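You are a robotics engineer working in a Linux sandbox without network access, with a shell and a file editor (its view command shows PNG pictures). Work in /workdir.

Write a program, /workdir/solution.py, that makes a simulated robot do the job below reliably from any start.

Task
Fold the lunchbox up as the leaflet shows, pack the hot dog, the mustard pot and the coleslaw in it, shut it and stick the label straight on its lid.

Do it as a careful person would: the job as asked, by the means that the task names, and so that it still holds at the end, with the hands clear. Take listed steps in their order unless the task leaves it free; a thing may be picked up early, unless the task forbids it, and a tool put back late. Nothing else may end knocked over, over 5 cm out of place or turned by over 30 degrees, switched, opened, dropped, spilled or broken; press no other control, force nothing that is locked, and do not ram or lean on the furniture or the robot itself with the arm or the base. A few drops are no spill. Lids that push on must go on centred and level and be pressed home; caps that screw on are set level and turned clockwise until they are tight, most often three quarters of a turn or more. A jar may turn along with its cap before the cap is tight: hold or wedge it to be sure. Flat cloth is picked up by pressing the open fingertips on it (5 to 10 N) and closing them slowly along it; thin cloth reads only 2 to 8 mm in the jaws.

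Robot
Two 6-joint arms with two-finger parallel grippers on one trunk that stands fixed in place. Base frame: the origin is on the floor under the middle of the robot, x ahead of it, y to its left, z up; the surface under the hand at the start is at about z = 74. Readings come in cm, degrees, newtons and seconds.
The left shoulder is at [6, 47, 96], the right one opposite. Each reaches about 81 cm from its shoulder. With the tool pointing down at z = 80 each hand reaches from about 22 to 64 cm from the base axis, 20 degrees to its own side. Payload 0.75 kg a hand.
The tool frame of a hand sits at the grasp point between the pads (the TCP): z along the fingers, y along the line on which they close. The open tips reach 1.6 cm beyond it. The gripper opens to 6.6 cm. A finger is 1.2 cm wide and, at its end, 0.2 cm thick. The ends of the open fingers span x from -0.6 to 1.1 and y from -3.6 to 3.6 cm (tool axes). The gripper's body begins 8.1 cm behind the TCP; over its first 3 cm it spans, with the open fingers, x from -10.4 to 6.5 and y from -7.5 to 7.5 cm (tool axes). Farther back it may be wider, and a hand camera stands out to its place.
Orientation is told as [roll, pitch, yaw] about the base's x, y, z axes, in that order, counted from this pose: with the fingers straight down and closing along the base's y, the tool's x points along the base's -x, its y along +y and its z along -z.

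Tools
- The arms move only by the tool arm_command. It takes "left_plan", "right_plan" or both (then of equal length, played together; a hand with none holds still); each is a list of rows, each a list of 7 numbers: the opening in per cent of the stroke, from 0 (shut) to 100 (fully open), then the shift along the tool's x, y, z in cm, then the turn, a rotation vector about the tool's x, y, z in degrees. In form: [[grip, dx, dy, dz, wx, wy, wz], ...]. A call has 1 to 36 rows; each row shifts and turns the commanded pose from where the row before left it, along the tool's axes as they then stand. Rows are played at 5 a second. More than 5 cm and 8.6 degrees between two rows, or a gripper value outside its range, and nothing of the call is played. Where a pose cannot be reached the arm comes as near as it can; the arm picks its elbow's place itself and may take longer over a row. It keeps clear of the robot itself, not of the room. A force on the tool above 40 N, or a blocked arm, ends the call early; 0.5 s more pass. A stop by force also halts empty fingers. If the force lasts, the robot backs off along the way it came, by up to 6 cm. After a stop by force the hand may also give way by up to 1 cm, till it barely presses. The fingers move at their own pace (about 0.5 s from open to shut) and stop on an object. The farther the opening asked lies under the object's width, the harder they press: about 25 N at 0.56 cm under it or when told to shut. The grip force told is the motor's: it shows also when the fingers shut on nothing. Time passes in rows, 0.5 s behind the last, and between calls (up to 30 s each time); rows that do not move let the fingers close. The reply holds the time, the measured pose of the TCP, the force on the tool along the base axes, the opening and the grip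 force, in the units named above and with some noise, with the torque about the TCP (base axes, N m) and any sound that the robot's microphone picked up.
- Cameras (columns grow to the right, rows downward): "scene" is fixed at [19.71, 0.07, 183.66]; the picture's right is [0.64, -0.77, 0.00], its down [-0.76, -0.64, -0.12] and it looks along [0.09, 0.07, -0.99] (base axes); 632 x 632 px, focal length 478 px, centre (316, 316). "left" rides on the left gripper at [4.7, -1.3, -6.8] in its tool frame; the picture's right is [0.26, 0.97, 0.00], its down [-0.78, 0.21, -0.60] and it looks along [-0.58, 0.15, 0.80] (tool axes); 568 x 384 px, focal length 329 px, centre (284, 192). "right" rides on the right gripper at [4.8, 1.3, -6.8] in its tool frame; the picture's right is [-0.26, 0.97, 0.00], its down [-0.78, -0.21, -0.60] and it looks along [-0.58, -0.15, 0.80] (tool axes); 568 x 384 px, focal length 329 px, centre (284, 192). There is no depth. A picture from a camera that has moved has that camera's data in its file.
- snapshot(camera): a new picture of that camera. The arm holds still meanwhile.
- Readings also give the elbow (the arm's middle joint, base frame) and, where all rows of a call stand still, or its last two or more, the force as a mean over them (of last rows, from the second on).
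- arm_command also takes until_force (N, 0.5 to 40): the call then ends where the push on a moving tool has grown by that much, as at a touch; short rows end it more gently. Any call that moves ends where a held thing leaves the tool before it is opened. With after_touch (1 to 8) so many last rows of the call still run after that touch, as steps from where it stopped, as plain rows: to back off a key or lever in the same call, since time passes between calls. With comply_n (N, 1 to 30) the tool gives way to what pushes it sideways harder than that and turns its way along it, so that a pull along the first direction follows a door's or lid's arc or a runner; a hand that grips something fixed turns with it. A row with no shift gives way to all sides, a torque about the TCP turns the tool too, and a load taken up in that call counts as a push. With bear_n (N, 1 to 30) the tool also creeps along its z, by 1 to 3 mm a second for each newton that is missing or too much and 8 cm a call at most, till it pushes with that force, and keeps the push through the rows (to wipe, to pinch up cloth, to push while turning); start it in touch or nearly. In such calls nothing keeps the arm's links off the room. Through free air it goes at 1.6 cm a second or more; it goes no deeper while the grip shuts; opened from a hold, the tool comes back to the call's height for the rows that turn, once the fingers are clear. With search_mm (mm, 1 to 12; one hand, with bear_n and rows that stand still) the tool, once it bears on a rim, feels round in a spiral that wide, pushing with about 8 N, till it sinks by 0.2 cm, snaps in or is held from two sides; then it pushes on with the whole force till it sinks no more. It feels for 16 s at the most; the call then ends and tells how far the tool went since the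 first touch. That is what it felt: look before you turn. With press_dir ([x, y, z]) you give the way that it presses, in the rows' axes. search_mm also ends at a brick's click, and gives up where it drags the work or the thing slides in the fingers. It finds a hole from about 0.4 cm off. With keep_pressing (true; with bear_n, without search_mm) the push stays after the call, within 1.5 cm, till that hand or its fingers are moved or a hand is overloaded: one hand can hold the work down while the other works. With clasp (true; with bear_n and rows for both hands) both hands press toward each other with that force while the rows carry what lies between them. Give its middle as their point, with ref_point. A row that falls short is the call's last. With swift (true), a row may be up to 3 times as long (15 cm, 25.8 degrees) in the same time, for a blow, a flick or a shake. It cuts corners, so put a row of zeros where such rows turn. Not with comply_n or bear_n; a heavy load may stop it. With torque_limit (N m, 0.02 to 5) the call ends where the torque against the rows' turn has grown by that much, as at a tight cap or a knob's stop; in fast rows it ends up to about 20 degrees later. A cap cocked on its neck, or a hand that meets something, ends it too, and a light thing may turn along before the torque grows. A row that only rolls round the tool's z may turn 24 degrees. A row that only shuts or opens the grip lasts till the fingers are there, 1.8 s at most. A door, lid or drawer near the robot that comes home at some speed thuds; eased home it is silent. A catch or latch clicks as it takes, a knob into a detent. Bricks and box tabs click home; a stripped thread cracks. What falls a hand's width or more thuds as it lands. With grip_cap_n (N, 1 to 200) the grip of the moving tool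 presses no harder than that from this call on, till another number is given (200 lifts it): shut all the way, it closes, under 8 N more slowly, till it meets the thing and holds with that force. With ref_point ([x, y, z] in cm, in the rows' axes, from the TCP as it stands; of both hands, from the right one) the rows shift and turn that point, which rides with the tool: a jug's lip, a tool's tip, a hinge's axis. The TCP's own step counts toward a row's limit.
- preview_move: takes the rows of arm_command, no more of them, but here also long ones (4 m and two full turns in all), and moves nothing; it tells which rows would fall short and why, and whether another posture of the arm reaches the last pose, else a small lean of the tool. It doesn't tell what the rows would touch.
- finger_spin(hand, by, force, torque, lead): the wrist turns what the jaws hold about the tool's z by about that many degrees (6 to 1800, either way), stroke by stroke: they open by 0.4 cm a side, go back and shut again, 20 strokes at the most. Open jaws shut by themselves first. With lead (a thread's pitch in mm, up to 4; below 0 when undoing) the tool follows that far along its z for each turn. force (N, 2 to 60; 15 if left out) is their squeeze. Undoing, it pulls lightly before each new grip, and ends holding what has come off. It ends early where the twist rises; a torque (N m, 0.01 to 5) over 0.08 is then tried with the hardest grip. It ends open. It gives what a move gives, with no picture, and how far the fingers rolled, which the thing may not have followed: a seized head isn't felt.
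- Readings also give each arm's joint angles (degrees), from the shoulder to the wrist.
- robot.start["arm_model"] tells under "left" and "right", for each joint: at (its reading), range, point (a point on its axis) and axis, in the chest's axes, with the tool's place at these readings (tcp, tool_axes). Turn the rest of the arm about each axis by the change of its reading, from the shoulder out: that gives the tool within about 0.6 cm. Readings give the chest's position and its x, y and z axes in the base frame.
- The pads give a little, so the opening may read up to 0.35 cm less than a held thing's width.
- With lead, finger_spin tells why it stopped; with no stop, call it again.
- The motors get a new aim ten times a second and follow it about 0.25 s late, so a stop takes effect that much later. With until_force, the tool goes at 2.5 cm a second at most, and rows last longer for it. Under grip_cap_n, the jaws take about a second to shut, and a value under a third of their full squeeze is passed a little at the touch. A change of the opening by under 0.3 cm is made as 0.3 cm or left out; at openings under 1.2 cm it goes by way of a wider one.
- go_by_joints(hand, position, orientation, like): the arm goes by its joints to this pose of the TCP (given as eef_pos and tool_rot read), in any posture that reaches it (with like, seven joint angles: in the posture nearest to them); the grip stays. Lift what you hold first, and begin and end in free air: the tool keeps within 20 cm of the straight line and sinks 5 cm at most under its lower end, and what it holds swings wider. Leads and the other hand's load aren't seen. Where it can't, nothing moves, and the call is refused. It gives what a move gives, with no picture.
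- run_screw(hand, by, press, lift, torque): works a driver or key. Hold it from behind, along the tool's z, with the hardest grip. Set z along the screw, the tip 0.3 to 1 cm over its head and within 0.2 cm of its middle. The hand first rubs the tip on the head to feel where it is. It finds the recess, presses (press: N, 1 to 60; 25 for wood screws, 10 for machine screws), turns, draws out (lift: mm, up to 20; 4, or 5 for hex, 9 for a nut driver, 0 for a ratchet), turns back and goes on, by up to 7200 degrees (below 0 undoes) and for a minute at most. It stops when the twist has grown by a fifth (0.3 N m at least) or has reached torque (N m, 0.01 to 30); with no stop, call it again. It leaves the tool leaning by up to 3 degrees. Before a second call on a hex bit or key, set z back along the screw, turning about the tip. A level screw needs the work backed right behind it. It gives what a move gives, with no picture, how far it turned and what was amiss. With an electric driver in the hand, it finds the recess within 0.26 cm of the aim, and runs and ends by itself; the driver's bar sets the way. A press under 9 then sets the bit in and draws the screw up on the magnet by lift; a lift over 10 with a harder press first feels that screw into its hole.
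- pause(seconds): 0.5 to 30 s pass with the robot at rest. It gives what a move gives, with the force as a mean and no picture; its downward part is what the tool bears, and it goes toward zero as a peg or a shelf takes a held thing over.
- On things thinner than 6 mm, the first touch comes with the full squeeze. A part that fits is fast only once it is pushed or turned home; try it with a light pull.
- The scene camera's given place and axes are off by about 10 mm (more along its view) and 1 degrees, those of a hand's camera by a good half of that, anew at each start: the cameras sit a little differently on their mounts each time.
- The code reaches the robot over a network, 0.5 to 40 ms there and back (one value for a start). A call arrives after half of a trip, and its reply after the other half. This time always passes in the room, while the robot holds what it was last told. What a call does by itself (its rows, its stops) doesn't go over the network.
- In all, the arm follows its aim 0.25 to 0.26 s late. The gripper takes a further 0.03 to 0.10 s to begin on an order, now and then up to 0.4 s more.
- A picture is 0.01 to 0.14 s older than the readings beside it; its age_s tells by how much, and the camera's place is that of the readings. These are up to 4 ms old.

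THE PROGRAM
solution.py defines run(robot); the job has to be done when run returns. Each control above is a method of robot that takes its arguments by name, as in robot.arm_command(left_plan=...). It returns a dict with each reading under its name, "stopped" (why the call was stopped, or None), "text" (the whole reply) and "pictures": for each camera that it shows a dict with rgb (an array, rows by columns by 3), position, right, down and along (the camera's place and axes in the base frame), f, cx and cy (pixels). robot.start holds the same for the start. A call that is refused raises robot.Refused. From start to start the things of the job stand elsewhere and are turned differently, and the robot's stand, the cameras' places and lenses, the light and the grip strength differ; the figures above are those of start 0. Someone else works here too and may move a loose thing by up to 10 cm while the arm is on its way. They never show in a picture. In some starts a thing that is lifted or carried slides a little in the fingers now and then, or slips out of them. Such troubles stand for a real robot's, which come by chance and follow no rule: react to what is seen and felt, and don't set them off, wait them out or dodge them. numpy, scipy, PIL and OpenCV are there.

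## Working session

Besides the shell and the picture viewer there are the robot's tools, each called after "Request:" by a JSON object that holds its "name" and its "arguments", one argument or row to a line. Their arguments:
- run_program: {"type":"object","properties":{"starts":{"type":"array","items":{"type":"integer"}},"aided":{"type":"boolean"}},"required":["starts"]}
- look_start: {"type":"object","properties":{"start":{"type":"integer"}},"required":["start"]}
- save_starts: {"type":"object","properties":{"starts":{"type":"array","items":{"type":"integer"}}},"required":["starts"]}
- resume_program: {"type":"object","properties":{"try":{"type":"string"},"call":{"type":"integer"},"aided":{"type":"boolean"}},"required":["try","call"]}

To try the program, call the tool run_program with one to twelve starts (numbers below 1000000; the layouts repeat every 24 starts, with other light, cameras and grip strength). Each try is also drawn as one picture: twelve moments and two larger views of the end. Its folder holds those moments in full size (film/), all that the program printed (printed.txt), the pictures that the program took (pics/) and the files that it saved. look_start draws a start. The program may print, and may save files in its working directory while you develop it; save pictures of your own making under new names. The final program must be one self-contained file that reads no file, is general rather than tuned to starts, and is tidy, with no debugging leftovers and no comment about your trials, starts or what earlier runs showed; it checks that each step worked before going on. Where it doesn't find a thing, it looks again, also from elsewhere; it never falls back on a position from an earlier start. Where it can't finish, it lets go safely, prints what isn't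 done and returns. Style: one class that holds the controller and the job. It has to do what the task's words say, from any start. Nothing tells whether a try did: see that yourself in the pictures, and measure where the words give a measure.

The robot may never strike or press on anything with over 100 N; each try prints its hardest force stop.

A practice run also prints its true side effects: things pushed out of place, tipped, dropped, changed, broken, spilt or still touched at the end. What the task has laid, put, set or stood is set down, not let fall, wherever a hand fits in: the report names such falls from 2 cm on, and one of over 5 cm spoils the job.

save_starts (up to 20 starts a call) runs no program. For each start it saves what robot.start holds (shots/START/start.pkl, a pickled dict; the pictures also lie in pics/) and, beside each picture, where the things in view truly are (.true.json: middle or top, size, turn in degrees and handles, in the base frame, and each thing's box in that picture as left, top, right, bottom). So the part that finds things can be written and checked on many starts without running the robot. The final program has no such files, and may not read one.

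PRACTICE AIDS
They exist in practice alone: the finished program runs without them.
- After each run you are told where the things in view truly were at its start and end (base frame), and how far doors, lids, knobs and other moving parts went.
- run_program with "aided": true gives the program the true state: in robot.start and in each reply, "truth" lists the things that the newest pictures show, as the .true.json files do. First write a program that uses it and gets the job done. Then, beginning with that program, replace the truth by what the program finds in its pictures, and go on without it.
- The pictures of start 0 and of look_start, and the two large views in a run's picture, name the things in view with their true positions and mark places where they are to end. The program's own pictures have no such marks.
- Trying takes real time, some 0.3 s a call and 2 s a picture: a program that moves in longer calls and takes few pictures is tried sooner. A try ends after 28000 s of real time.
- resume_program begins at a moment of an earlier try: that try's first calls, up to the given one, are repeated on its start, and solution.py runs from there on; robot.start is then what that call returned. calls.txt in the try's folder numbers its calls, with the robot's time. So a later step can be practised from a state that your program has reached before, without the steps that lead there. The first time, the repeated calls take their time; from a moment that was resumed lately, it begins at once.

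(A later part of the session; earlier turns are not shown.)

```bash
cd /workdir; sed -n 18,215p src/p4.py
```

```text
    def pin(self, hand, pose, force):
        """Hold the card down with the shut fingertips."""
        self.travel({hand: raised(pose, 1.5)})
        self.go(hand, pose, pressed(pose, force))

    def pinch(self, hand, what):
        if not .1 < self.grip(hand, 0) < .7:
            raise RuntimeError(f'the fingers did not get hold of the {what}')

    def feeder_edge(self):
        """How far to the left the label's feeder reaches."""
        return to_world(self.label, lattice((-3.3, 8.6), (6,), (0,)))[:, 1].max()

    # ---- Handling food

    def food_grips(self, name, tilts, leans=(0,)):
        """Open poses around a piece of food, each with its slant and its clearance."""
        others = self.surroundings(name, 'table')
        for yaw, tilt, lean in itertools.product(range(0, 360, 180 if name == 'hot dog' else 15), tilts, leans):
            R = aim(self.food[name][2] + yaw, tilt) @ rot_x(lean)
            pose = pose_at(to_world(self.food[name], (1 + .02 * abs(lean)) * UP) + R[:, 2] * [1, 1, 0], R, STROKE)
            room = min(self.room('left', raised(pose, z), others) for z in (0, 8))
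            if room > .3:
                yield pose, abs(tilt) + 3 * abs(lean), min(room, 1.2 + .2 * room)

    def pick(self, name, plan):
        """Let `plan` choose the grip, come down watching the food, take it and lift it. Gives the grip."""
        def seen():
            return self.find_food([self.look('left')], name, self.food[name], 3, 18)

        def stays(height, along, across):
            self.go('left', raised(grip, height), speed=8, grip_cap_n=200)
            now, leeway = seen(), [along if name == 'hot dog' else across, across, 1]
            return now is not None and norm(to_local(self.food[name], to_world(now, ZERO)) / leeway) < 1

        self.travel({'left': self.lookout('left', to_world(self.food[name], 3 * UP), -20, 8, 17)})
        for looks in (3, 3, 2, 1, 1):
            place = seen()
            if place is None:
                self.seek_food(*self.food)
            else:
                self.food[name] = place
            grip = plan()
            self.travel({'left': raised(grip, 7)})
            if all(itertools.starmap(stays, ((7, .9, .7), (3.4, 2, 1), (0, 4.5, 1.2))[:looks])):
                break
            self.go('left', raised(grip, 7))
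        else:
            raise RuntimeError(f'the {name} does not stay in one place')
        self.go('left', shifted(grip, gap=0), dwell=6, grip_cap_n=5)
        self.carried = 'left', grip
        self.carry(name, raised(grip, 1.2))
        return grip

    def carry(self, name, *way, speed=9):
        self.go('left', *(shifted(pose, gap=0) for pose in way), speed=speed)
        if abs(self.measured('left').gap - FOOD[name][1] + .4) > 1:
            self.carried = None
            raise RuntimeError(f'the {name} is not in the fingers')

    def set_down(self, name, pose):
        self.carry(name, raised(pose, 1), raised(pose, -.1), speed=6)
        self.go('left', pose, dwell=3)
        self.carried = None

    def transfer(self, name, place):
        """The best grip and release pose for putting food in another place, or None."""
        origin, others, options = self.food[name], self.surroundings(name, 'table'), []
        leans = (0, -10, 10, -20, 20) if name == 'hot dog' else (0,)
        for grip, slant, room in self.food_grips(name, (0, -14, 14, -26, 26), leans):
            release = pose_at(to_world(place, to_local(origin, grip.p)), rot_z(place[2] - origin[2]) @ grip.R, STROKE)
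            room = min(room, *(self.room('left', raised(release, z), others) for z in (0, 8)))
            if room > .3:
                strain = max(self.strain('left', pose) for pose in (grip, release))
                options.append((room - .02 * slant - strain, grip, release))
        return max(options, key=lambda option: option[0])[1:] if options else None

    def next_transfer(self):
        """The first move toward the cheapest row of food beyond the working area, or None."""
        def apart(first, second):
            return not (first.moved or second.moved) or block_distance(first.block, block_rim(second.block)) > 2.8

        def spots(name):
            origin = self.food[name]
            yaw = 180 * round(origin[2] / 180)
            for place in [origin, *lattice(np.arange(26, 59, 2), (46, 49), (yaw,))]:
                block, moved = food_block(name, place), place is not origin
                swept = self.clearance(block_rim(block) * [1, 1, 0] + TABLE * UP, path) < 1.5
                cost = 100 * swept + 30 * self.in_the_way(name, place) + moved * (5 + .1 * norm((place - origin)[:2]))
                if not moved or not swept and block_rim(block)[:, 0].min() > 21:
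                    yield SimpleNamespace(name=name, place=place, block=block, moved=moved, cost=cost, possible=True)

        path = [block for place in np.linspace(self.box, BLANK_PLACE, 3) for block in self.card_blocks(place)]
        choices = [list(spots(name)) for name in self.food]
        for row in sorted(itertools.product(*choices), key=lambda row: sum(spot.cost for spot in row)):
            if not any(spot.moved for spot in row):
                break
            if all(spot.possible for spot in row) and all(itertools.starmap(apart, itertools.combinations(row, 2))):
                for spot in row:
                    if spot.moved and all(apart(spot, now) for now, *_ in choices if now.name != spot.name):
                        spot.possible = self.transfer(spot.name, spot.place)
                        if spot.possible:
                            return spot.name, spot.place
        return None

    @staticmethod
    def in_the_way(name, place):
        return block_rim(food_block(name, place))[:, 1].min() < 40.5

    def put_aside(self, name, place):
        def plan():
            choice[:] = self.transfer(name, place) or ()
            if not choice:
                raise RuntimeError(f'there is no room to put the {name} aside')
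            return choice[0]

        choice = []
        grip = self.pick(name, plan)
        self.carry(name, raised(grip, 4.4), raised(choice[1], 4.4))
        self.set_down(name, choice[1])
        self.food[name] = place
        self.go('left', raised(choice[1], 7), grip_cap_n=200)
        now = self.find_food([self.look('left')], name, place, 3, 18)
        if now is None or norm(now[:2] - place[:2]) > 1:
            self.seek_food(*FOOD)

    # ---- Making room

    def lay_out(self):
        """Put the food aside and slide the blank square in front of the robot."""
        if self.label is None:
            self.seek_label()
        for _ in range(4):
            self.seek_food(*FOOD)
            for move in itertools.islice(iter(self.next_transfer, None), 4):
                self.put_aside(*move)
            self.survey(target=(8, 0, 0))
            if not (abs(self.box - BLANK_PLACE) < [.8, 1.2, 3]).all():
                self.slide_blank()
            elif not any(self.in_the_way(*food) for food in self.food.items()):
                return self.done.add('laid out')

    def slide_blank(self):
        """Draw the blank along under the fingertips, feeling for the table's height all the way."""
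        def stroke(hand, x, y, tilt, roll):
            R = aim(-65 * SIDE[hand], tilt, -SIDE[hand] * roll)
            return [pose_at(to_world(place, [x, SIDE[hand] * y, .2]), R) for place in places]

        def merit(hand, option):
            room = min(self.room(hand, raised(pose, z), blocks) for pose in stroke(hand, *option)[::2] for z in (0, 4))
            return min(room, 2.5) - .03 * abs(option[1] - 13) - .02 * abs(option[0]) - .02 * option[2]

        def dragging(hand, pose):
            step = (pose.p - self.goal[hand].p) * [1, 1, 0]
            return shifted(pose, (self.measured(hand).p - pose.p) * UP, push=4 * step / (norm(step) + .05) - 9 * UP)

        places, blocks = np.linspace(self.box, BLANK_PLACE, 7), self.surroundings('table')
        spots = (0, 12.5), (4, 12.5), (4, 15), (4, 20), (-3, 20), (4, 6), (10, 8), (16, 7)
        options = [(*spot, tilt, roll) for spot in spots for tilt in (10, 22, 34) for roll in (60, 110)]
        ways = {hand: stroke(hand, *max(options, key=partial(merit, hand))) for hand in HANDS}
        self.travel({hand: raised(way[0], 2) for hand, way in ways.items()})
        self.move({hand: way[:1] for hand, way in ways.items()}, speed=5)
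        for leg in range(len(places)):
            self.move({hand: [dragging(hand, way[leg])] for hand, way in ways.items()}, speed=5)
        self.box = BLANK_PLACE
        self.move({hand: [raised(way[-1], 4)] for hand, way in ways.items()})

    # ---- Front and back walls

    def pry(self, hand, hinge, azimuth, length, R, start, end, force):
        """Catch a panel's free edge with one fingertip and lift it about its hinge."""
        def at(radius, z, gap=3.8, push=0.0):
            return pose_at(self.spot(*hinge, z) - radius * inward, R, gap, finger, push * inward)

        inward = self.toward(cos(azimuth), sin(azimuth))
        finger = -np.sign(R[:, 1] @ inward)
        radius, z = length * cos(start) + .8, max(-.2, length * sin(start) - 1.5)
        self.travel({hand: at(radius, z + 3.5, STROKE)})
        self.go(hand, at(radius, z + 1, STROKE), at(radius, z, STROKE), speed=8)
        z = max(z, z + self.measured(hand).p[2] - self.goal[hand].p[2] + .15)
        arc = [at(length * cos(angle) - .2, z + length * (sin(angle) - sin(start)),
                  push=force * np.interp(angle, [20, 60], [1, .2])) for angle in np.linspace(start, end, 6)]
        self.go(hand, *[shifted(self.goal[hand], gap=3.8)] * 3, *arc, speed=5)

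    def at_wing(self, back, wing=0.0, depth=1.3, gap=0.0, floor=0.0, place=None):
        """The left hand on the left wing, which serves as a handle for the lid and the back wall."""
        place = self.box if place is None else place
        R, shift = panel_frames({'floor': floor, 'back': back, 'left wing': wing})['left wing']
        point = R @ [20 + .21 * depth, 9.2 + depth, -.25 * (gap > 0)] + shift
        return pose_at(to_world(place, point), rot_z(place[2]) @ R @ aim(-102, 90, 90), gap, -1 * (gap > 0))

    def on_side(self, place=None):
        """The right hand on the flat right side, clear of the lid's swing and of the feeder."""
        place = self.box if place is None else place
        tilt = np.interp(place[1] - self.feeder_edge(), [24, 28], [32, 45])
        return self.inward('right', -3, 12, .35, tilt, -10, 68, place=place)

    def lift_wing(self):
```

Request:
{"name": "run_program", "arguments": {
  "starts": [99,97,100,101,102,107,109,110,112,116,117,119],
  "aided": true
}}

```text
start 99: the program ran to its end; ended at 360 s after 237 calls; force stops 0; side effects: none; picture: runs/148_start99/film.png
truly, at the start (base frame, cm): lunchbox middle [28.3, 5.2, 74.1], turned -124.0 degrees; hot dog middle [30.7, 41.2, 75.8], turned -117.0 degrees; lunchbox inside top [28.7, 5.0, 74.3], turned -124.0 degrees; mustard pot middle [53.9, 36.6, 75.3], turned -120.0 degrees; coleslaw middle [63.8, 28.6, 75.7], turned 70.0 degrees; label middle [34.1, -27.2, 81.5], turned -83.0 degrees; lunchbox left inner wall middle [39.6, 22.3, 74.1], turned to 0.0 degrees (shut 90.0, open 0.0); lunchbox left wall top middle [37.7, 19.4, 74.1], turned to 0.0 degrees (shut 90.0, open 0.0); lunchbox left front ear middle [27.6, 21.2, 74.1],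 turned to -0.0 degrees (shut 90.0, open 0.0); lunchbox left outer wall middle [35.8, 16.5, 74.1], turned to 0.0 degrees (shut 90.0, open 0.0); lunchbox right back ear middle [29.1, -10.7, 74.1], turned to 0.0 degrees (shut 90.0, open 0.0); lunchbox right outer wall middle [20.9, -6.0, 74.1], turned to 0.0 degrees (shut 90.0, open 0.0); lunchbox back wall middle [36.3, 0.0, 74.1], turned to -0.0 degrees (shut 90.0, open 0.0); lunchbox right wall top middle [18.9, -8.9, 74.1], turned to 0.0 degrees (shut 90.0, open 0.0); lunchbox right lid wing middle [37.8, -14.9, 74.1], turned to 0.0 degrees (shut 90.0, open 0.0); lunchbox right inner wall middle [17.1, -11.8, 74.1], turned to 0.0 degrees (shut 90.0, open 0.0)
truly, at the end (base frame, cm): lunchbox middle [47.0, 6.1, 74.2], turned -56.0 degrees; hot dog middle [30.2, 45.7, 75.8], turned -171.0 degrees; lunchbox inside top [47.3, 6.4, 74.4], turned -56.0 degrees; mustard pot middle [49.8, 46.4, 75.3], turned -119.0 degrees; coleslaw middle [57.7, 46.7, 75.7], turned 71.0 degrees; label middle [34.1, -27.2, 81.5], turned -83.0 degrees; lunchbox right lid wing middle [60.9, 2.0, 86.7], turned to -25.7 degrees (shut 90.0, open 0.0); lunchbox left lid wing middle [47.7, 20.6, 86.6], turned to -12.5 degrees (shut 90.0, open 0.0); lunchbox tuck flap middle [54.7, 11.6, 95.6], turned to 0.2 degrees (shut 90.0, open 0.0); lunchbox lid middle [53.7, 10.8, 86.6], turned to -0.1 degrees (shut 90.0, open 0.0); lunchbox right front ear middle [46.5, -9.8, 74.4], turned to 1.2 degrees (shut 90.0, open 0.0); lunchbox right back ear middle [60.4, -0.1, 77.2], turned to -14.3 degrees (shut 90.0, open 0.0); lunchbox right outer wall middle [54.6, -5.0, 74.2], turned to -1.2 degrees (shut 90.0, open 0.0); lunchbox right wall top middle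 [56.6, -7.9, 74.2], turned to 0.7 degrees (shut 90.0, open 0.0); lunchbox left front ear middle [32.0, 11.4, 74.6], turned to 9.2 degrees (shut 90.0, open 0.0); lunchbox left wall top middle [37.4, 20.1, 74.9], turned to -0.2 degrees (shut 90.0, open 0.0)
truly, parts that move: lunchbox left inner wall turns from 90 (shut) to 0 (open) degrees: 0 at the start, -0.9 to 0 on the way, -0.9 at the end; lunchbox left wall top turns from 90 (shut) to 0 (open) degrees: 0 at the start, -0.2 to 1.5 on the way, -0.2 at the end; lunchbox left front ear turns from 90 (shut) to 0 (open) degrees: -0 at the start, -0 to 9.3 on the way, 9.2 at the end; lunchbox left outer wall turns from 90 (shut) to 0 (open) degrees: 0 at the start, 0 to 9.4 on the way, 6.6 at the end; lunchbox right back ear turns from 90 (shut) to 0 (open) degrees: 0 at the start, -28.4 to 1.4 on the way, -14.3 at the end; lunchbox right outer wall turns from 90 (shut) to 0 (open) degrees: 0 at the start, -3.2 to 2.2 on the way, -1.2 at the end; lunchbox back wall turns from 90 (shut) to 0 (open) degrees: -0 at the start, -0.1 to 96.5 on the way, 82.7 at the end; lunchbox right wall top turns from 90 (shut) to 0 (open) degrees: 0 at the start, -1.6 to 0.8 on the way, 0.7 at the end

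start 97: the program ran to its end; ended at 917 s after 501 calls; force stops 0; side effects: none; picture: runs/148_start97/film.png
truly, at the start (base frame, cm): lunchbox middle [29.9, 11.1, 74.2], turned -93.0 degrees; hot dog middle [36.6, 40.5, 76.0], turned -104.0 degrees; lunchbox inside top [30.3, 11.1, 74.3], turned -93.0 degrees; mustard pot middle [57.1, 27.6, 75.3], turned -62.0 degrees; coleslaw middle [48.3, 41.3, 75.7], turned -180.0 degrees; label middle [41.7, -33.7, 81.5], turned -79.0 degrees; lunchbox right outer wall middle [29.2, -2.3, 74.2], turned to 0.0 degrees (shut 90.0, open 0.0); lunchbox right wall top middle [29.0, -5.8, 74.2], turned to 0.0 degrees (shut 90.0, open 0.0); lunchbox right inner wall middle [28.8, -9.3, 74.2], turned to 0.0 degrees (shut 90.0, open 0.0); lunchbox right front ear middle [19.8, -1.2, 74.2], turned to -0.0 degrees (shut 90.0, open 0.0); lunchbox right back ear middle [38.7, -2.2, 74.1], turned to 0.0 degrees (shut 90.0, open 0.0); lunchbox left inner wall middle [31.0, 31.5, 74.2], turned to -0.0 degrees (shut 90.0, open 0.0); lunchbox front wall middle [20.4, 11.6, 74.2], turned to 0.0 degrees (shut 90.0, open 0.0); lunchbox left wall top middle [30.8, 28.1, 74.2], turned to -0.0 degrees (shut 90.0, open 0.0); lunchbox back wall middle [39.5, 10.6, 74.1], turned to 0.0 degrees (shut 90.0, open 0.0); lunchbox left outer wall middle [30.7, 24.6, 74.2], turned to 0.0 degrees (shut 90.0, open 0.0)
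truly, at the end (base frame, cm): lunchbox middle [38.7, 5.2, 74.1], turned -91.0 degrees; label middle [38.7, 3.2, 80.4], turned -91.0 degrees; pink runner stone middle [35.0, -56.0, 74.9], turned -90.0 degrees; label feeder middle [44.2, -33.3, 77.7], turned -80.0 degrees; crank arm middle [43.1, -60.7, 76.8], turned -90.0 degrees; grey bed stone middle [35.0, -65.0, 74.9], turned -90.0 degrees; mill bridge middle [48.5, -61.5, 76.4], turned -90.0 degrees; parts rest middle [46.5, -61.5, 74.8], turned -90.0 degrees; lunchbox left wall top middle [38.8, 15.2, 80.5], turned to 82.7 degrees (shut 90.0, open 0.0); lunchbox left outer wall middle [38.8, 15.5, 77.3], turned to 89.6 degrees (shut 90.0, open 0.0); lunchbox left inner wall middle [38.8, 14.8, 77.4], turned to 96.5 degrees (shut 90.0, open 0.0); lunchbox left lid wing middle [38.9, 14.4, 77.9], turned to 91.1 degrees (shut 90.0, open 0.0); lunchbox lid middle [38.8, 5.2, 80.2], turned to 91.5 degrees (shut 90.0, open 0.0); lunchbox front wall middle [32.3, 5.3, 77.3], turned to 89.3 degrees (shut 90.0, open 0.0); lunchbox tuck flap middle [32.6, 5.3, 77.2], turned to 88.1 degrees (shut 90.0, open 0.0); lunchbox right wall top middle [38.6, -4.8, 80.4], turned to 93.7 degrees (shut 90.0, open 0.0)
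truly, parts that move: lunchbox right outer wall turns from 90 (shut) to 0 (open) degrees: 0 at the start, 0 to 90.4 on the way, 89.6 at the end; lunchbox right wall top turns from 90 (shut) to 0 (open) degrees: 0 at the start, 0 to 99.7 on the way, 93.7 at the end; lunchbox right inner wall turns from 90 (shut) to 0 (open) degrees: 0 at the start, 0 to 108.8 on the way, 85.7 at the end; lunchbox right front ear turns from 90 (shut) to 0 (open) degrees: -0 at the start, -24.8 to 148.5 on the way, 89.6 at the end; lunchbox right back ear turns from 90 (shut) to 0 (open) degrees: 0 at the start, -24.4 to 150.1 on the way, 89.6 at the end; lunchbox left inner wall turns from 90 (shut) to 0 (open) degrees: -0 at the start, -0 to 103.4 on the way, 96.5 at the end; lunchbox front wall turns from 90 (shut) to 0 (open) degrees: 0 at the start, 0 to 146.9 on the way, 89.3 at the end; lunchbox left wall top turns from 90 (shut) to 0 (open) degrees: -0 at the start, -0 to 99.4 on the way, 82.7 at the end

start 100: the program ran to its end; ended at 872 s after 475 calls; force stops 0; side effects: none; picture: runs/148_start100/film.png
truly, at the start (base frame, cm): lunchbox middle [30.8, 11.4, 74.2], turned -73.0 degrees; hot dog middle [30.6, 39.3, 76.0], turned 45.0 degrees; lunchbox inside top [31.2, 11.5, 74.3], turned -73.0 degrees; mustard pot middle [45.0, 29.9, 75.6], turned 51.0 degrees; coleslaw middle [51.8, 44.0, 75.7], turned 136.0 degrees; label middle [43.4, -35.1, 81.5], turned -90.0 degrees; lunchbox right front ear middle [25.7, -3.7, 74.2], turned to -0.0 degrees (shut 90.0, open 0.0); lunchbox right outer wall middle [34.9, -1.5, 74.2], turned to 0.0 degrees (shut 90.0, open 0.0); lunchbox right wall top middle [35.9, -4.8, 74.2], turned to 0.0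 degrees (shut 90.0, open 0.0); lunchbox right inner wall middle [37.0, -8.1, 74.2], turned to -0.0 degrees (shut 90.0, open 0.0); lunchbox front wall middle [21.8, 8.5, 74.2], turned to -0.0 degrees (shut 90.0, open 0.0); lunchbox right back ear middle [43.7, 1.9, 74.1], turned to 0.0 degrees (shut 90.0, open 0.0); lunchbox back wall middle [40.0, 14.2, 74.1], turned to 0.0 degrees (shut 90.0, open 0.0); lunchbox left inner wall middle [24.7, 30.8, 74.2], turned to -0.0 degrees (shut 90.0, open 0.0); lunchbox left wall top middle [25.7, 27.6, 74.2], turned to -0.0 degrees (shut 90.0, open 0.0); lunchbox right lid wing middle [52.5, 6.1, 74.2], turned to 0.0 degrees (shut 90.0, open 0.0)
truly, at the end (base frame, cm): label middle [37.9, 5.0, 80.4], turned -90.0 degrees; pink runner stone middle [35.0, -56.0, 74.9], turned -90.0 degrees; label feeder middle [46.0, -35.1, 77.7], turned -90.0 degrees; crank arm middle [43.1, -60.7, 76.8], turned -90.0 degrees; grey bed stone middle [35.0, -65.0, 74.9], turned -90.0 degrees; mill bridge middle [48.5, -61.5, 76.4], turned -90.0 degrees; parts rest middle [46.5, -61.5, 74.8], turned -90.0 degrees; lunchbox left wall top middle [37.7, 16.9, 80.5], turned to 82.7 degrees (shut 90.0, open 0.0); lunchbox left outer wall middle [37.7, 17.3, 77.3], turned to 89.6 degrees (shut 90.0, open 0.0); lunchbox left inner wall middle [37.7, 16.5, 77.4], turned to 96.6 degrees (shut 90.0, open 0.0); lunchbox left lid wing middle [37.8, 16.1, 77.9], turned to 91.0 degrees (shut 90.0, open 0.0); lunchbox lid middle [38.0, 6.9, 80.2], turned to 91.2 degrees (shut 90.0, open 0.0); lunchbox front wall middle [31.5, 6.8, 77.3], turned to 89.3 degrees (shut 90.0, open 0.0); lunchbox tuck flap middle [31.8, 6.8, 77.2], turned to 88.4 degrees (shut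 90.0, open 0.0)
truly, parts that move: lunchbox right front ear turns from 90 (shut) to 0 (open) degrees: -0 at the start, -24.4 to 149.9 on the way, 89.6 at the end; lunchbox right outer wall turns from 90 (shut) to 0 (open) degrees: 0 at the start, 0 to 90.4 on the way, 89.6 at the end; lunchbox right wall top turns from 90 (shut) to 0 (open) degrees: 0 at the start, 0 to 99.5 on the way, 91.7 at the end; lunchbox right inner wall turns from 90 (shut) to 0 (open) degrees: -0 at the start, -0 to 108.2 on the way, 87.6 at the end; lunchbox front wall turns from 90 (shut) to 0 (open) degrees: -0 at the start, -0 to 146.7 on the way, 89.3 at the end; lunchbox right back ear turns from 90 (shut) to 0 (open) degrees: 0 at the start, -35.2 to 148.5 on the way, 89.6 at the end; lunchbox back wall turns from 90 (shut) to 0 (open) degrees: 0 at the start, -0.1 to 149.7 on the way, 90.9 at the end; lunchbox left inner wall turns from 90 (shut) to 0 (open) degrees: -0 at the start, -0 to 109.6 on the way, 96.6 at the end

start 101: the program ran to its end; ended at 892 s after 484 calls; force stops 0; side effects: none; picture: runs/148_start101/film.png
truly, at the start (base frame, cm): lunchbox middle [28.4, 3.4, 74.1], turned -85.0 degrees; hot dog middle [28.0, 33.9, 75.8], turned -180.0 degrees; lunchbox inside top [28.8, 3.4, 74.3], turned -85.0 degrees; mustard pot middle [44.0, 47.1, 75.3], turned 131.0 degrees; coleslaw middle [42.8, 35.3, 75.7], turned 57.0 degrees; label middle [31.0, -33.8, 81.5], turned -111.0 degrees; lunchbox back wall middle [37.9, 4.2, 74.1], turned to -0.0 degrees (shut 90.0, open 0.0); lunchbox front wall middle [18.9, 2.6, 74.1], turned to 0.0 degrees (shut 90.0, open 0.0); lunchbox right outer wall middle [29.6, -10.1, 74.1], turned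 to 0.0 degrees (shut 90.0, open 0.0); lunchbox left inner wall middle [26.6, 23.7, 74.1], turned to 0.0 degrees (shut 90.0, open 0.0); lunchbox right back ear middle [38.9, -8.6, 74.1], turned to 0.0 degrees (shut 90.0, open 0.0); lunchbox right front ear middle [20.1, -10.2, 74.1], turned to -0.0 degrees (shut 90.0, open 0.0); lunchbox right wall top middle [29.9, -13.5, 74.1], turned to 0.0 degrees (shut 90.0, open 0.0); lunchbox left outer wall middle [27.2, 16.8, 74.1], turned to 0.0 degrees (shut 90.0, open 0.0); lunchbox left back ear middle [36.7, 17.0, 74.1], turned to 0.0 degrees (shut 90.0, open 0.0); lunchbox left wall top middle [26.9, 20.3, 74.1], turned to 0.0 degrees (shut 90.0, open 0.0)
truly, at the end (base frame, cm): label middle [38.3, 3.2, 80.4], turned -90.0 degrees; label feeder middle [33.5, -34.7, 77.7], turned -111.0 degrees; thumb nut middle [25.0, -54.5, 74.8], turned 180.0 degrees; pink runner stone middle [35.0, -56.0, 74.9], turned -90.0 degrees; thumb nut middle [25.0, -60.5, 74.8], turned 180.0 degrees; crank arm middle [43.1, -60.7, 76.8], turned -90.0 degrees; grey bed stone middle [35.0, -65.0, 74.9], turned -90.0 degrees; catch cup middle [26.0, -68.0, 76.7], turned -90.0 degrees; mill bridge middle [48.5, -61.5, 76.4], turned -90.0 degrees; parts rest middle [46.5, -61.5, 74.8], turned -90.0 degrees; lunchbox left wall top middle [38.3, 15.3, 80.5], turned to 82.9 degrees (shut 90.0, open 0.0); lunchbox left outer wall middle [38.3, 15.6, 77.3], turned to 89.6 degrees (shut 90.0, open 0.0); lunchbox left inner wall middle [38.3, 14.9, 77.4], turned to 96.4 degrees (shut 90.0, open 0.0); lunchbox left lid wing middle [38.3, 14.4, 77.9], turned to 91.5 degrees (shut 90.0, open 0.0); lunchbox lid middle [38.4, 5.3, 80.2], turned to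 91.5 degrees (shut 90.0, open 0.0); lunchbox front wall middle [31.9, 5.2, 77.3], turned to 89.3 degrees (shut 90.0, open 0.0)
truly, parts that move: lunchbox back wall turns from 90 (shut) to 0 (open) degrees: -0 at the start, -0.1 to 157.4 on the way, 90.7 at the end; lunchbox front wall turns from 90 (shut) to 0 (open) degrees: 0 at the start, 0 to 145.6 on the way, 89.3 at the end; lunchbox right outer wall turns from 90 (shut) to 0 (open) degrees: 0 at the start, 0 to 90.4 on the way, 89.6 at the end; lunchbox left inner wall turns from 90 (shut) to 0 (open) degrees: 0 at the start, 0 to 110.2 on the way, 96.4 at the end; lunchbox right back ear turns from 90 (shut) to 0 (open) degrees: 0 at the start, -61.9 to 152.3 on the way, 89.6 at the end; lunchbox right front ear turns from 90 (shut) to 0 (open) degrees: -0 at the start, -21.3 to 148 on the way, 89.6 at the end; lunchbox right wall top turns from 90 (shut) to 0 (open) degrees: 0 at the start, 0 to 99.1 on the way, 93.8 at the end; lunchbox left outer wall turns from 90 (shut) to 0 (open) degrees: 0 at the start, 0 to 90 on the way, 89.6 at the end

start 102: the program ran to its end; ended at 895 s after 487 calls; force stops 0; side effects: none; picture: runs/148_start102/film.png
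truly, at the start (base frame, cm): lunchbox middle [30.9, 14.9, 74.2], turned -93.0 degrees; hot dog middle [38.7, 40.9, 76.0], turned -126.0 degrees; lunchbox inside top [31.3, 14.9, 74.3], turned -93.0 degrees; coleslaw middle [53.5, 41.0, 75.7], turned 58.0 degrees; label middle [33.7, -33.0, 81.5], turned -98.0 degrees; lunchbox right outer wall middle [30.1, 1.5, 74.2], turned to 0.0 degrees (shut 90.0, open 0.0); lunchbox right wall top middle [29.9, -2.0, 74.2], turned to -0.0 degrees (shut 90.0, open 0.0); lunchbox right inner wall middle [29.7, -5.5, 74.2], turned to -0.0 degrees (shut 90.0, open 0.0); lunchbox right front ear middle [20.7, 2.7, 74.2], turned to -0.0 degrees (shut 90.0, open 0.0); lunchbox right back ear middle [39.5, 1.5, 74.1], turned to 0.0 degrees (shut 90.0, open 0.0); lunchbox front wall middle [21.4, 15.5, 74.2], turned to -0.0 degrees (shut 90.0, open 0.0); lunchbox left inner wall middle [32.1, 35.3, 74.2], turned to -0.0 degrees (shut 90.0, open 0.0); lunchbox back wall middle [40.4, 14.3, 74.2], turned to 0.0 degrees (shut 90.0, open 0.0); lunchbox left wall top middle [31.9, 31.9, 74.2], turned to -0.0 degrees (shut 90.0, open 0.0); lunchbox right lid wing middle [49.2, 2.2, 74.2], turned to 0.0 degrees (shut 90.0, open 0.0); lunchbox left back ear middle [41.1, 27.2, 74.2], turned to 0.0 degrees (shut 90.0, open 0.0)
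truly, at the end (base frame, cm): label middle [38.4, 3.9, 80.4], turned -89.0 degrees; label feeder middle [36.2, -33.4, 77.7], turned -98.0 degrees; pink runner stone middle [35.0, -56.0, 74.9], turned -90.0 degrees; crank arm middle [43.1, -60.7, 76.8], turned -90.0 degrees; grey bed stone middle [35.0, -65.0, 74.9], turned -90.0 degrees; mill bridge middle [48.5, -61.5, 76.4], turned -90.0 degrees; parts rest middle [46.5, -61.5, 74.8], turned -90.0 degrees; lunchbox left wall top middle [38.3, 15.8, 80.5], turned to 82.4 degrees (shut 90.0, open 0.0); lunchbox left outer wall middle [38.3, 16.2, 77.3], turned to 89.6 degrees (shut 90.0, open 0.0); lunchbox left inner wall middle [38.3, 15.5, 77.4], turned to 96.9 degrees (shut 90.0, open 0.0); lunchbox left lid wing middle [38.4, 15.0, 77.9], turned to 90.8 degrees (shut 90.0, open 0.0); lunchbox lid middle [38.4, 5.8, 80.2], turned to 91.5 degrees (shut 90.0, open 0.0); lunchbox front wall middle [31.9, 5.8, 77.3], turned to 89.3 degrees (shut 90.0, open 0.0); lunchbox tuck flap middle [32.2, 5.8, 77.2], turned to 88.1 degrees (shut 90.0, open 0.0); lunchbox right wall top middle [38.4, -4.2, 80.4], turned to 92.6 degrees (shut 90.0, open 0.0)
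truly, parts that move: lunchbox right outer wall turns from 90 (shut) to 0 (open) degrees: 0 at the start, 0 to 90.4 on the way, 89.6 at the end; lunchbox right wall top turns from 90 (shut) to 0 (open) degrees: -0 at the start, -0 to 99.5 on the way, 92.6 at the end; lunchbox right inner wall turns from 90 (shut) to 0 (open) degrees: -0 at the start, -0 to 107.5 on the way, 86.8 at the end; lunchbox right front ear turns from 90 (shut) to 0 (open) degrees: -0 at the start, -29.8 to 148.7 on the way, 89.6 at the end; lunchbox right back ear turns from 90 (shut) to 0 (open) degrees: 0 at the start, -46.3 to 148.4 on the way, 89.6 at the end; lunchbox front wall turns from 90 (shut) to 0 (open) degrees: -0 at the start, -0 to 148.8 on the way, 89.3 at the end; lunchbox left inner wall turns from 90 (shut) to 0 (open) degrees: -0 at the start, -0 to 109.8 on the way, 96.9 at the end; lunchbox back wall turns from 90 (shut) to 0 (open) degrees: 0 at the start, -0.1 to 152.5 on the way, 90.7 at the end

start 107: the program ran to its end; ended at 904 s after 502 calls; force stops 0; side effects: none; picture: runs/148_start107/film.png
truly, at the start (base frame, cm): lunchbox middle [31.7, 8.9, 74.2], turned -69.0 degrees; hot dog middle [24.1, 39.4, 76.0], turned -60.0 degrees; lunchbox inside top [32.1, 9.0, 74.3], turned -69.0 degrees; mustard pot middle [45.7, 38.0, 75.3], turned -170.0 degrees; coleslaw middle [43.7, 28.5, 76.0], turned 70.0 degrees; label middle [39.1, -30.0, 81.5], turned -116.0 degrees; lunchbox right front ear middle [27.6, -6.6, 74.2], turned to -0.0 degrees (shut 90.0, open 0.0); lunchbox front wall middle [22.8, 5.4, 74.2], turned to 0.0 degrees (shut 90.0, open 0.0); lunchbox right outer wall middle [36.6, -3.7, 74.1], turned to 0.0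 degrees (shut 90.0, open 0.0); lunchbox right wall top middle [37.9, -7.0, 74.1], turned to 0.0 degrees (shut 90.0, open 0.0); lunchbox right inner wall middle [39.2, -10.2, 74.1], turned to 0.0 degrees (shut 90.0, open 0.0); lunchbox right back ear middle [45.2, 0.3, 74.1], turned to 0.0 degrees (shut 90.0, open 0.0); lunchbox back wall middle [40.6, 12.3, 74.2], turned to 0.0 degrees (shut 90.0, open 0.0); lunchbox left front ear middle [18.2, 17.4, 74.2], turned to -0.0 degrees (shut 90.0, open 0.0); lunchbox left outer wall middle [26.8, 21.4, 74.2], turned to 0.0 degrees (shut 90.0, open 0.0); lunchbox left wall top middle [25.5, 24.7, 74.2], turned to -0.0 degrees (shut 90.0, open 0.0)
truly, at the end (base frame, cm): label middle [38.6, 3.5, 80.4], turned -91.0 degrees; thumb nut middle [25.0, -54.5, 74.8], turned -180.0 degrees; pink runner stone middle [35.0, -56.0, 74.9], turned -90.0 degrees; label feeder middle [41.5, -31.1, 77.7], turned -116.0 degrees; thumb nut middle [25.0, -60.5, 74.8], turned -180.0 degrees; crank arm middle [43.1, -60.7, 76.8], turned -90.0 degrees; grey bed stone middle [35.0, -65.0, 74.9], turned -90.0 degrees; mill bridge middle [48.5, -61.5, 76.4], turned -90.0 degrees; parts rest middle [46.5, -61.5, 74.8], turned -90.0 degrees; lunchbox left wall top middle [38.7, 15.9, 80.5], turned to 82.0 degrees (shut 90.0, open 0.0); lunchbox left outer wall middle [38.7, 16.2, 77.3], turned to 89.6 degrees (shut 90.0, open 0.0); lunchbox left inner wall middle [38.7, 15.5, 77.4], turned to 97.3 degrees (shut 90.0, open 0.0); lunchbox left lid wing middle [38.8, 15.0, 77.9], turned to 91.9 degrees (shut 90.0, open 0.0); lunchbox lid middle [38.7, 5.9, 80.2], turned to 91.5 degrees (shut 90.0, open 0.0); lunchbox front wall middle [32.2,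 5.9, 77.3], turned to 89.3 degrees (shut 90.0, open 0.0); lunchbox tuck flap middle [32.6, 5.9, 77.2], turned to 88.1 degrees (shut 90.0, open 0.0)
truly, parts that move: lunchbox right front ear turns from 90 (shut) to 0 (open) degrees: -0 at the start, -26.6 to 147.5 on the way, 89.6 at the end; lunchbox front wall turns from 90 (shut) to 0 (open) degrees: 0 at the start, 0 to 147.5 on the way, 89.3 at the end; lunchbox right outer wall turns from 90 (shut) to 0 (open) degrees: 0 at the start, 0 to 90.4 on the way, 89.6 at the end; lunchbox right wall top turns from 90 (shut) to 0 (open) degrees: 0 at the start, 0 to 98.2 on the way, 81.7 at the end; lunchbox right inner wall turns from 90 (shut) to 0 (open) degrees: 0 at the start, -0.1 to 108.6 on the way, 97.5 at the end; lunchbox right back ear turns from 90 (shut) to 0 (open) degrees: 0 at the start, -51.4 to 149.9 on the way, 89.6 at the end; lunchbox back wall turns from 90 (shut) to 0 (open) degrees: 0 at the start, -0.1 to 153.9 on the way, 90.7 at the end; lunchbox left front ear turns from 90 (shut) to 0 (open) degrees: -0 at the start, -26.6 to 151.3 on the way, 89.6 at the end

start 109: the program ran to its end; ended at 916 s after 499 calls; force stops 0; side effects: none; picture: runs/148_start109/film.png
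truly, at the start (base frame, cm): lunchbox middle [31.5, 4.3, 74.1], turned -112.0 degrees; hot dog middle [35.8, 41.4, 75.8], turned 69.0 degrees; lunchbox inside top [31.9, 4.1, 74.3], turned -112.0 degrees; mustard pot middle [57.2, 36.7, 75.3], turned -11.0 degrees; coleslaw middle [48.4, 29.8, 75.7], turned 4.0 degrees; label middle [33.5, -29.1, 81.5], turned -66.0 degrees; lunchbox right outer wall middle [26.5, -8.3, 74.1], turned to 0.0 degrees (shut 90.0, open 0.0); lunchbox front wall middle [22.6, 7.8, 74.1], turned to 0.0 degrees (shut 90.0, open 0.0); lunchbox back wall middle [40.4, 0.7, 74.1], turned to -0.0 degrees (shut 90.0, open 0.0); lunchbox right wall top middle [25.2, -11.5, 74.1], turned to 0.0 degrees (shut 90.0, open 0.0); lunchbox right back ear middle [35.5, -11.1, 74.1], turned to 0.0 degrees (shut 90.0, open 0.0); lunchbox right inner wall middle [23.9, -14.7, 74.1], turned to 0.0 degrees (shut 90.0, open 0.0); lunchbox left outer wall middle [36.5, 16.8, 74.1], turned to 0.0 degrees (shut 90.0, open 0.0); lunchbox left front ear middle [27.5, 19.7, 74.1], turned to -0.0 degrees (shut 90.0, open 0.0); lunchbox lid middle [49.1, -2.7, 74.1], turned to -0.0 degrees (shut 90.0, open 0.0); lunchbox left back ear middle [45.0, 12.8, 74.1], turned to 0.0 degrees (shut 90.0, open 0.0)
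truly, at the end (base frame, cm): label middle [38.0, 3.9, 80.4], turned -91.0 degrees; thumb nut middle [25.0, -54.5, 74.8], turned 180.0 degrees; label feeder middle [35.9, -28.0, 77.7], turned -66.0 degrees; pink runner stone middle [35.0, -56.0, 74.9], turned -90.0 degrees; thumb nut middle [25.0, -60.5, 74.8], turned 180.0 degrees; crank arm middle [43.1, -60.7, 76.8], turned -90.0 degrees; grey bed stone middle [35.0, -65.0, 74.9], turned -90.0 degrees; catch cup middle [26.0, -68.0, 76.7], turned -90.0 degrees; lunchbox left wall top middle [38.0, 16.1, 80.5], turned to 83.2 degrees (shut 90.0, open 0.0); mill bridge middle [48.5, -61.5, 76.4], turned -90.0 degrees; parts rest middle [46.5, -61.5, 74.8], turned -90.0 degrees; lunchbox left outer wall middle [38.0, 16.5, 77.3], turned to 89.6 degrees (shut 90.0, open 0.0); lunchbox left inner wall middle [38.0, 15.8, 77.4], turned to 96.1 degrees (shut 90.0, open 0.0); lunchbox left lid wing middle [38.0, 15.2, 77.9], turned to 92.4 degrees (shut 90.0, open 0.0); lunchbox lid middle [38.0, 6.1, 80.2], turned to 91.5 degrees (shut 90.0, open 0.0); lunchbox front wall middle [31.5, 6.1, 77.3], turned to 89.4 degrees (shut 90.0, open 0.0)
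truly, parts that move: lunchbox right outer wall turns from 90 (shut) to 0 (open) degrees: 0 at the start, -0.1 to 90.4 on the way, 89.6 at the end; lunchbox front wall turns from 90 (shut) to 0 (open) degrees: 0 at the start, 0 to 148.9 on the way, 89.4 at the end; lunchbox back wall turns from 90 (shut) to 0 (open) degrees: -0 at the start, -0.1 to 153.8 on the way, 90.7 at the end; lunchbox right wall top turns from 90 (shut) to 0 (open) degrees: 0 at the start, 0 to 99.6 on the way, 93.7 at the end; lunchbox right back ear turns from 90 (shut) to 0 (open) degrees: 0 at the start, -51.1 to 148.1 on the way, 89.6 at the end; lunchbox right inner wall turns from 90 (shut) to 0 (open) degrees: 0 at the start, -0.1 to 109.7 on the way, 85.6 at the end; lunchbox left outer wall turns from 90 (shut) to 0 (open) degrees: 0 at the start, 0 to 90.4 on the way, 89.6 at the end; lunchbox left front ear turns from 90 (shut) to 0 (open) degrees: -0 at the start, -30.1 to 152.6 on the way, 89.6 at the end

start 110: the program ran to its end; ended at 900 s after 483 calls; force stops 0; side effects: none; picture: runs/148_start110/film.png
truly, at the start (base frame, cm): lunchbox middle [25.2, 5.8, 74.1], turned -87.0 degrees; hot dog middle [36.4, 40.1, 75.8], turned -82.0 degrees; lunchbox inside top [25.6, 5.9, 74.3], turned -87.0 degrees; mustard pot middle [46.4, 46.5, 75.3], turned -58.0 degrees; coleslaw middle [50.8, 29.3, 75.7], turned 95.0 degrees; label middle [43.5, -25.8, 81.5], turned -85.0 degrees; lunchbox back wall middle [34.7, 6.3, 74.1], turned to -0.0 degrees (shut 90.0, open 0.0); lunchbox right outer wall middle [25.8, -7.6, 74.1], turned to 0.0 degrees (shut 90.0, open 0.0); lunchbox right back ear middle [35.2, -6.6, 74.1], turned to 0.0 degrees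 (shut 90.0, open 0.0); lunchbox front wall middle [15.7, 5.4, 74.1], turned to 0.0 degrees (shut 90.0, open 0.0); lunchbox right wall top middle [26.0, -11.1, 74.1], turned to 0.0 degrees (shut 90.0, open 0.0); lunchbox right front ear middle [16.4, -7.5, 74.1], turned to -0.0 degrees (shut 90.0, open 0.0); lunchbox lid middle [44.1, 6.7, 74.1], turned to -0.0 degrees (shut 90.0, open 0.0); lunchbox right inner wall middle [26.1, -14.6, 74.1], turned to 0.0 degrees (shut 90.0, open 0.0); lunchbox right lid wing middle [44.8, -4.8, 74.1], turned to 0.0 degrees (shut 90.0, open 0.0); lunchbox left outer wall middle [24.5, 19.3, 74.1], turned to 0.0 degrees (shut 90.0, open 0.0)
truly, at the end (base frame, cm): label middle [37.7, 3.6, 80.4], turned -91.0 degrees; thumb nut middle [25.0, -54.5, 74.8], turned 180.0 degrees; pink runner stone middle [35.0, -56.0, 74.9], turned -90.0 degrees; thumb nut middle [25.0, -60.5, 74.8], turned 180.0 degrees; crank arm middle [43.1, -60.7, 76.8], turned -90.0 degrees; grey bed stone middle [35.0, -65.0, 74.9], turned -90.0 degrees; label feeder middle [46.1, -25.6, 77.7], turned -85.0 degrees; catch cup middle [26.0, -68.0, 76.7], turned -90.0 degrees; mill bridge middle [48.5, -61.5, 76.4], turned -90.0 degrees; parts rest middle [46.5, -61.5, 74.8], turned -90.0 degrees; lunchbox left wall top middle [38.0, 15.7, 80.5], turned to 82.0 degrees (shut 90.0, open 0.0); lunchbox left outer wall middle [38.0, 16.0, 77.3], turned to 89.6 degrees (shut 90.0, open 0.0); lunchbox left inner wall middle [38.0, 15.3, 77.4], turned to 97.2 degrees (shut 90.0, open 0.0); lunchbox left lid wing middle [38.0, 14.7, 77.9], turned to 93.0 degrees (shut 90.0, open 0.0); lunchbox lid middle [38.0, 5.6, 80.2], turned to 91.4 degrees (shut 90.0, open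 0.0); lunchbox front wall middle [31.5, 5.7, 77.3], turned to 89.4 degrees (shut 90.0, open 0.0)
truly, parts that move: lunchbox back wall turns from 90 (shut) to 0 (open) degrees: -0 at the start, -0.1 to 149.1 on the way, 90.7 at the end; lunchbox right outer wall turns from 90 (shut) to 0 (open) degrees: 0 at the start, 0 to 90.4 on the way, 89.6 at the end; lunchbox right back ear turns from 90 (shut) to 0 (open) degrees: 0 at the start, -32.6 to 148 on the way, 89.6 at the end; lunchbox front wall turns from 90 (shut) to 0 (open) degrees: 0 at the start, 0 to 148.5 on the way, 89.4 at the end; lunchbox right wall top turns from 90 (shut) to 0 (open) degrees: 0 at the start, 0 to 99.5 on the way, 94.1 at the end; lunchbox right front ear turns from 90 (shut) to 0 (open) degrees: -0 at the start, -28.3 to 152.3 on the way, 89.6 at the end; lunchbox lid turns from 90 (shut) to 0 (open) degrees: -0 at the start, -3.5 to 91.5 on the way, 91.4 at the end; lunchbox right inner wall turns from 90 (shut) to 0 (open) degrees: 0 at the start, -0.1 to 108.1 on the way, 85.3 at the end

start 112: the program ran to its end; ended at 934 s after 515 calls; force stops 0; side effects: none; picture: runs/148_start112/film.png
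truly, at the start (base frame, cm): lunchbox middle [33.1, 5.2, 74.1], turned -57.0 degrees; hot dog middle [34.5, 36.4, 75.8], turned -6.0 degrees; lunchbox inside top [33.4, 5.4, 74.3], turned -57.0 degrees; mustard pot middle [47.0, 40.4, 75.3], turned 85.0 degrees; coleslaw middle [56.0, 36.5, 75.7], turned -40.0 degrees; label middle [35.9, -30.5, 81.5], turned -123.0 degrees; lunchbox left lid wing middle [42.6, 25.3, 74.1], turned to 0.0 degrees (shut 90.0, open 0.0); lunchbox front wall middle [25.1, 0.0, 74.1], turned to 0.0 degrees (shut 90.0, open 0.0); lunchbox left back ear middle [33.9, 21.1, 74.1], turned to 0.0 degrees (shut 90.0, open 0.0); lunchbox right front ear middle [32.3, -10.7, 74.1], turned to -0.0 degrees (shut 90.0, open 0.0); lunchbox right outer wall middle [40.5, -6.1, 74.1], turned to 0.0 degrees (shut 90.0, open 0.0); lunchbox tuck flap middle [56.4, 20.6, 74.1], turned to -0.0 degrees (shut 90.0, open 0.0); lunchbox right wall top middle [42.4, -9.0, 74.1], turned to 0.0 degrees (shut 90.0, open 0.0); lunchbox lid middle [48.9, 15.6, 74.1], turned to -0.0 degrees (shut 90.0, open 0.0); lunchbox back wall middle [41.1, 10.5, 74.1], turned to -0.0 degrees (shut 90.0, open 0.0); lunchbox right inner wall middle [44.3, -11.9, 74.1], turned to 0.0 degrees (shut 90.0, open 0.0)
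truly, at the end (base frame, cm): label middle [38.2, 3.9, 80.4], turned -91.0 degrees; label feeder middle [38.0, -31.9, 77.7], turned -123.0 degrees; thumb nut middle [25.0, -54.5, 74.8], turned 180.0 degrees; pink runner stone middle [35.0, -56.0, 74.9], turned -90.0 degrees; crank arm middle [43.1, -60.7, 76.8], turned -90.0 degrees; grey bed stone middle [35.0, -65.0, 74.9], turned -90.0 degrees; mill bridge middle [48.5, -61.5, 76.4], turned -90.0 degrees; parts rest middle [46.5, -61.5, 74.8], turned -90.0 degrees; lunchbox left wall top middle [38.0, 15.7, 80.5], turned to 82.8 degrees (shut 90.0, open 0.0); lunchbox left outer wall middle [38.0, 16.1, 77.3], turned to 89.6 degrees (shut 90.0, open 0.0); lunchbox left inner wall middle [38.0, 15.3, 77.4], turned to 96.5 degrees (shut 90.0, open 0.0); lunchbox left lid wing middle [38.0, 14.9, 77.9], turned to 90.8 degrees (shut 90.0, open 0.0); lunchbox lid middle [38.1, 5.7, 80.2], turned to 91.5 degrees (shut 90.0, open 0.0); lunchbox front wall middle [31.5, 5.7, 77.3], turned to 89.3 degrees (shut 90.0, open 0.0); lunchbox tuck flap middle [31.9, 5.7, 77.2], turned to 88.1 degrees (shut 90.0, open 0.0); lunchbox right wall top middle [37.9, -4.3, 80.4], turned to 93.7 degrees (shut 90.0, open 0.0)
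truly, parts that move: lunchbox left lid wing turns from 90 (shut) to 0 (open) degrees: 0 at the start, -27.8 to 154.1 on the way, 90.8 at the end; lunchbox front wall turns from 90 (shut) to 0 (open) degrees: 0 at the start, 0 to 147.6 on the way, 89.3 at the end; lunchbox left back ear turns from 90 (shut) to 0 (open) degrees: 0 at the start, -47.2 to 148.1 on the way, 89.6 at the end; lunchbox right front ear turns from 90 (shut) to 0 (open) degrees: -0 at the start, -26.9 to 151.2 on the way, 89.6 at the end; lunchbox right outer wall turns from 90 (shut) to 0 (open) degrees: 0 at the start, 0 to 90.4 on the way, 89.6 at the end; lunchbox tuck flap turns from 90 (shut) to 0 (open) degrees: -0 at the start, -1 to 120.3 on the way, 88.1 at the end; lunchbox right wall top turns from 90 (shut) to 0 (open) degrees: 0 at the start, 0 to 99.4 on the way, 93.7 at the end; lunchbox lid turns from 90 (shut) to 0 (open) degrees: -0 at the start, -4.5 to 91.5 on the way, 91.5 at the end

start 116: the program ran to its end; ended at 891 s after 477 calls; force stops 0; side effects: none; picture: runs/148_start116/film.png
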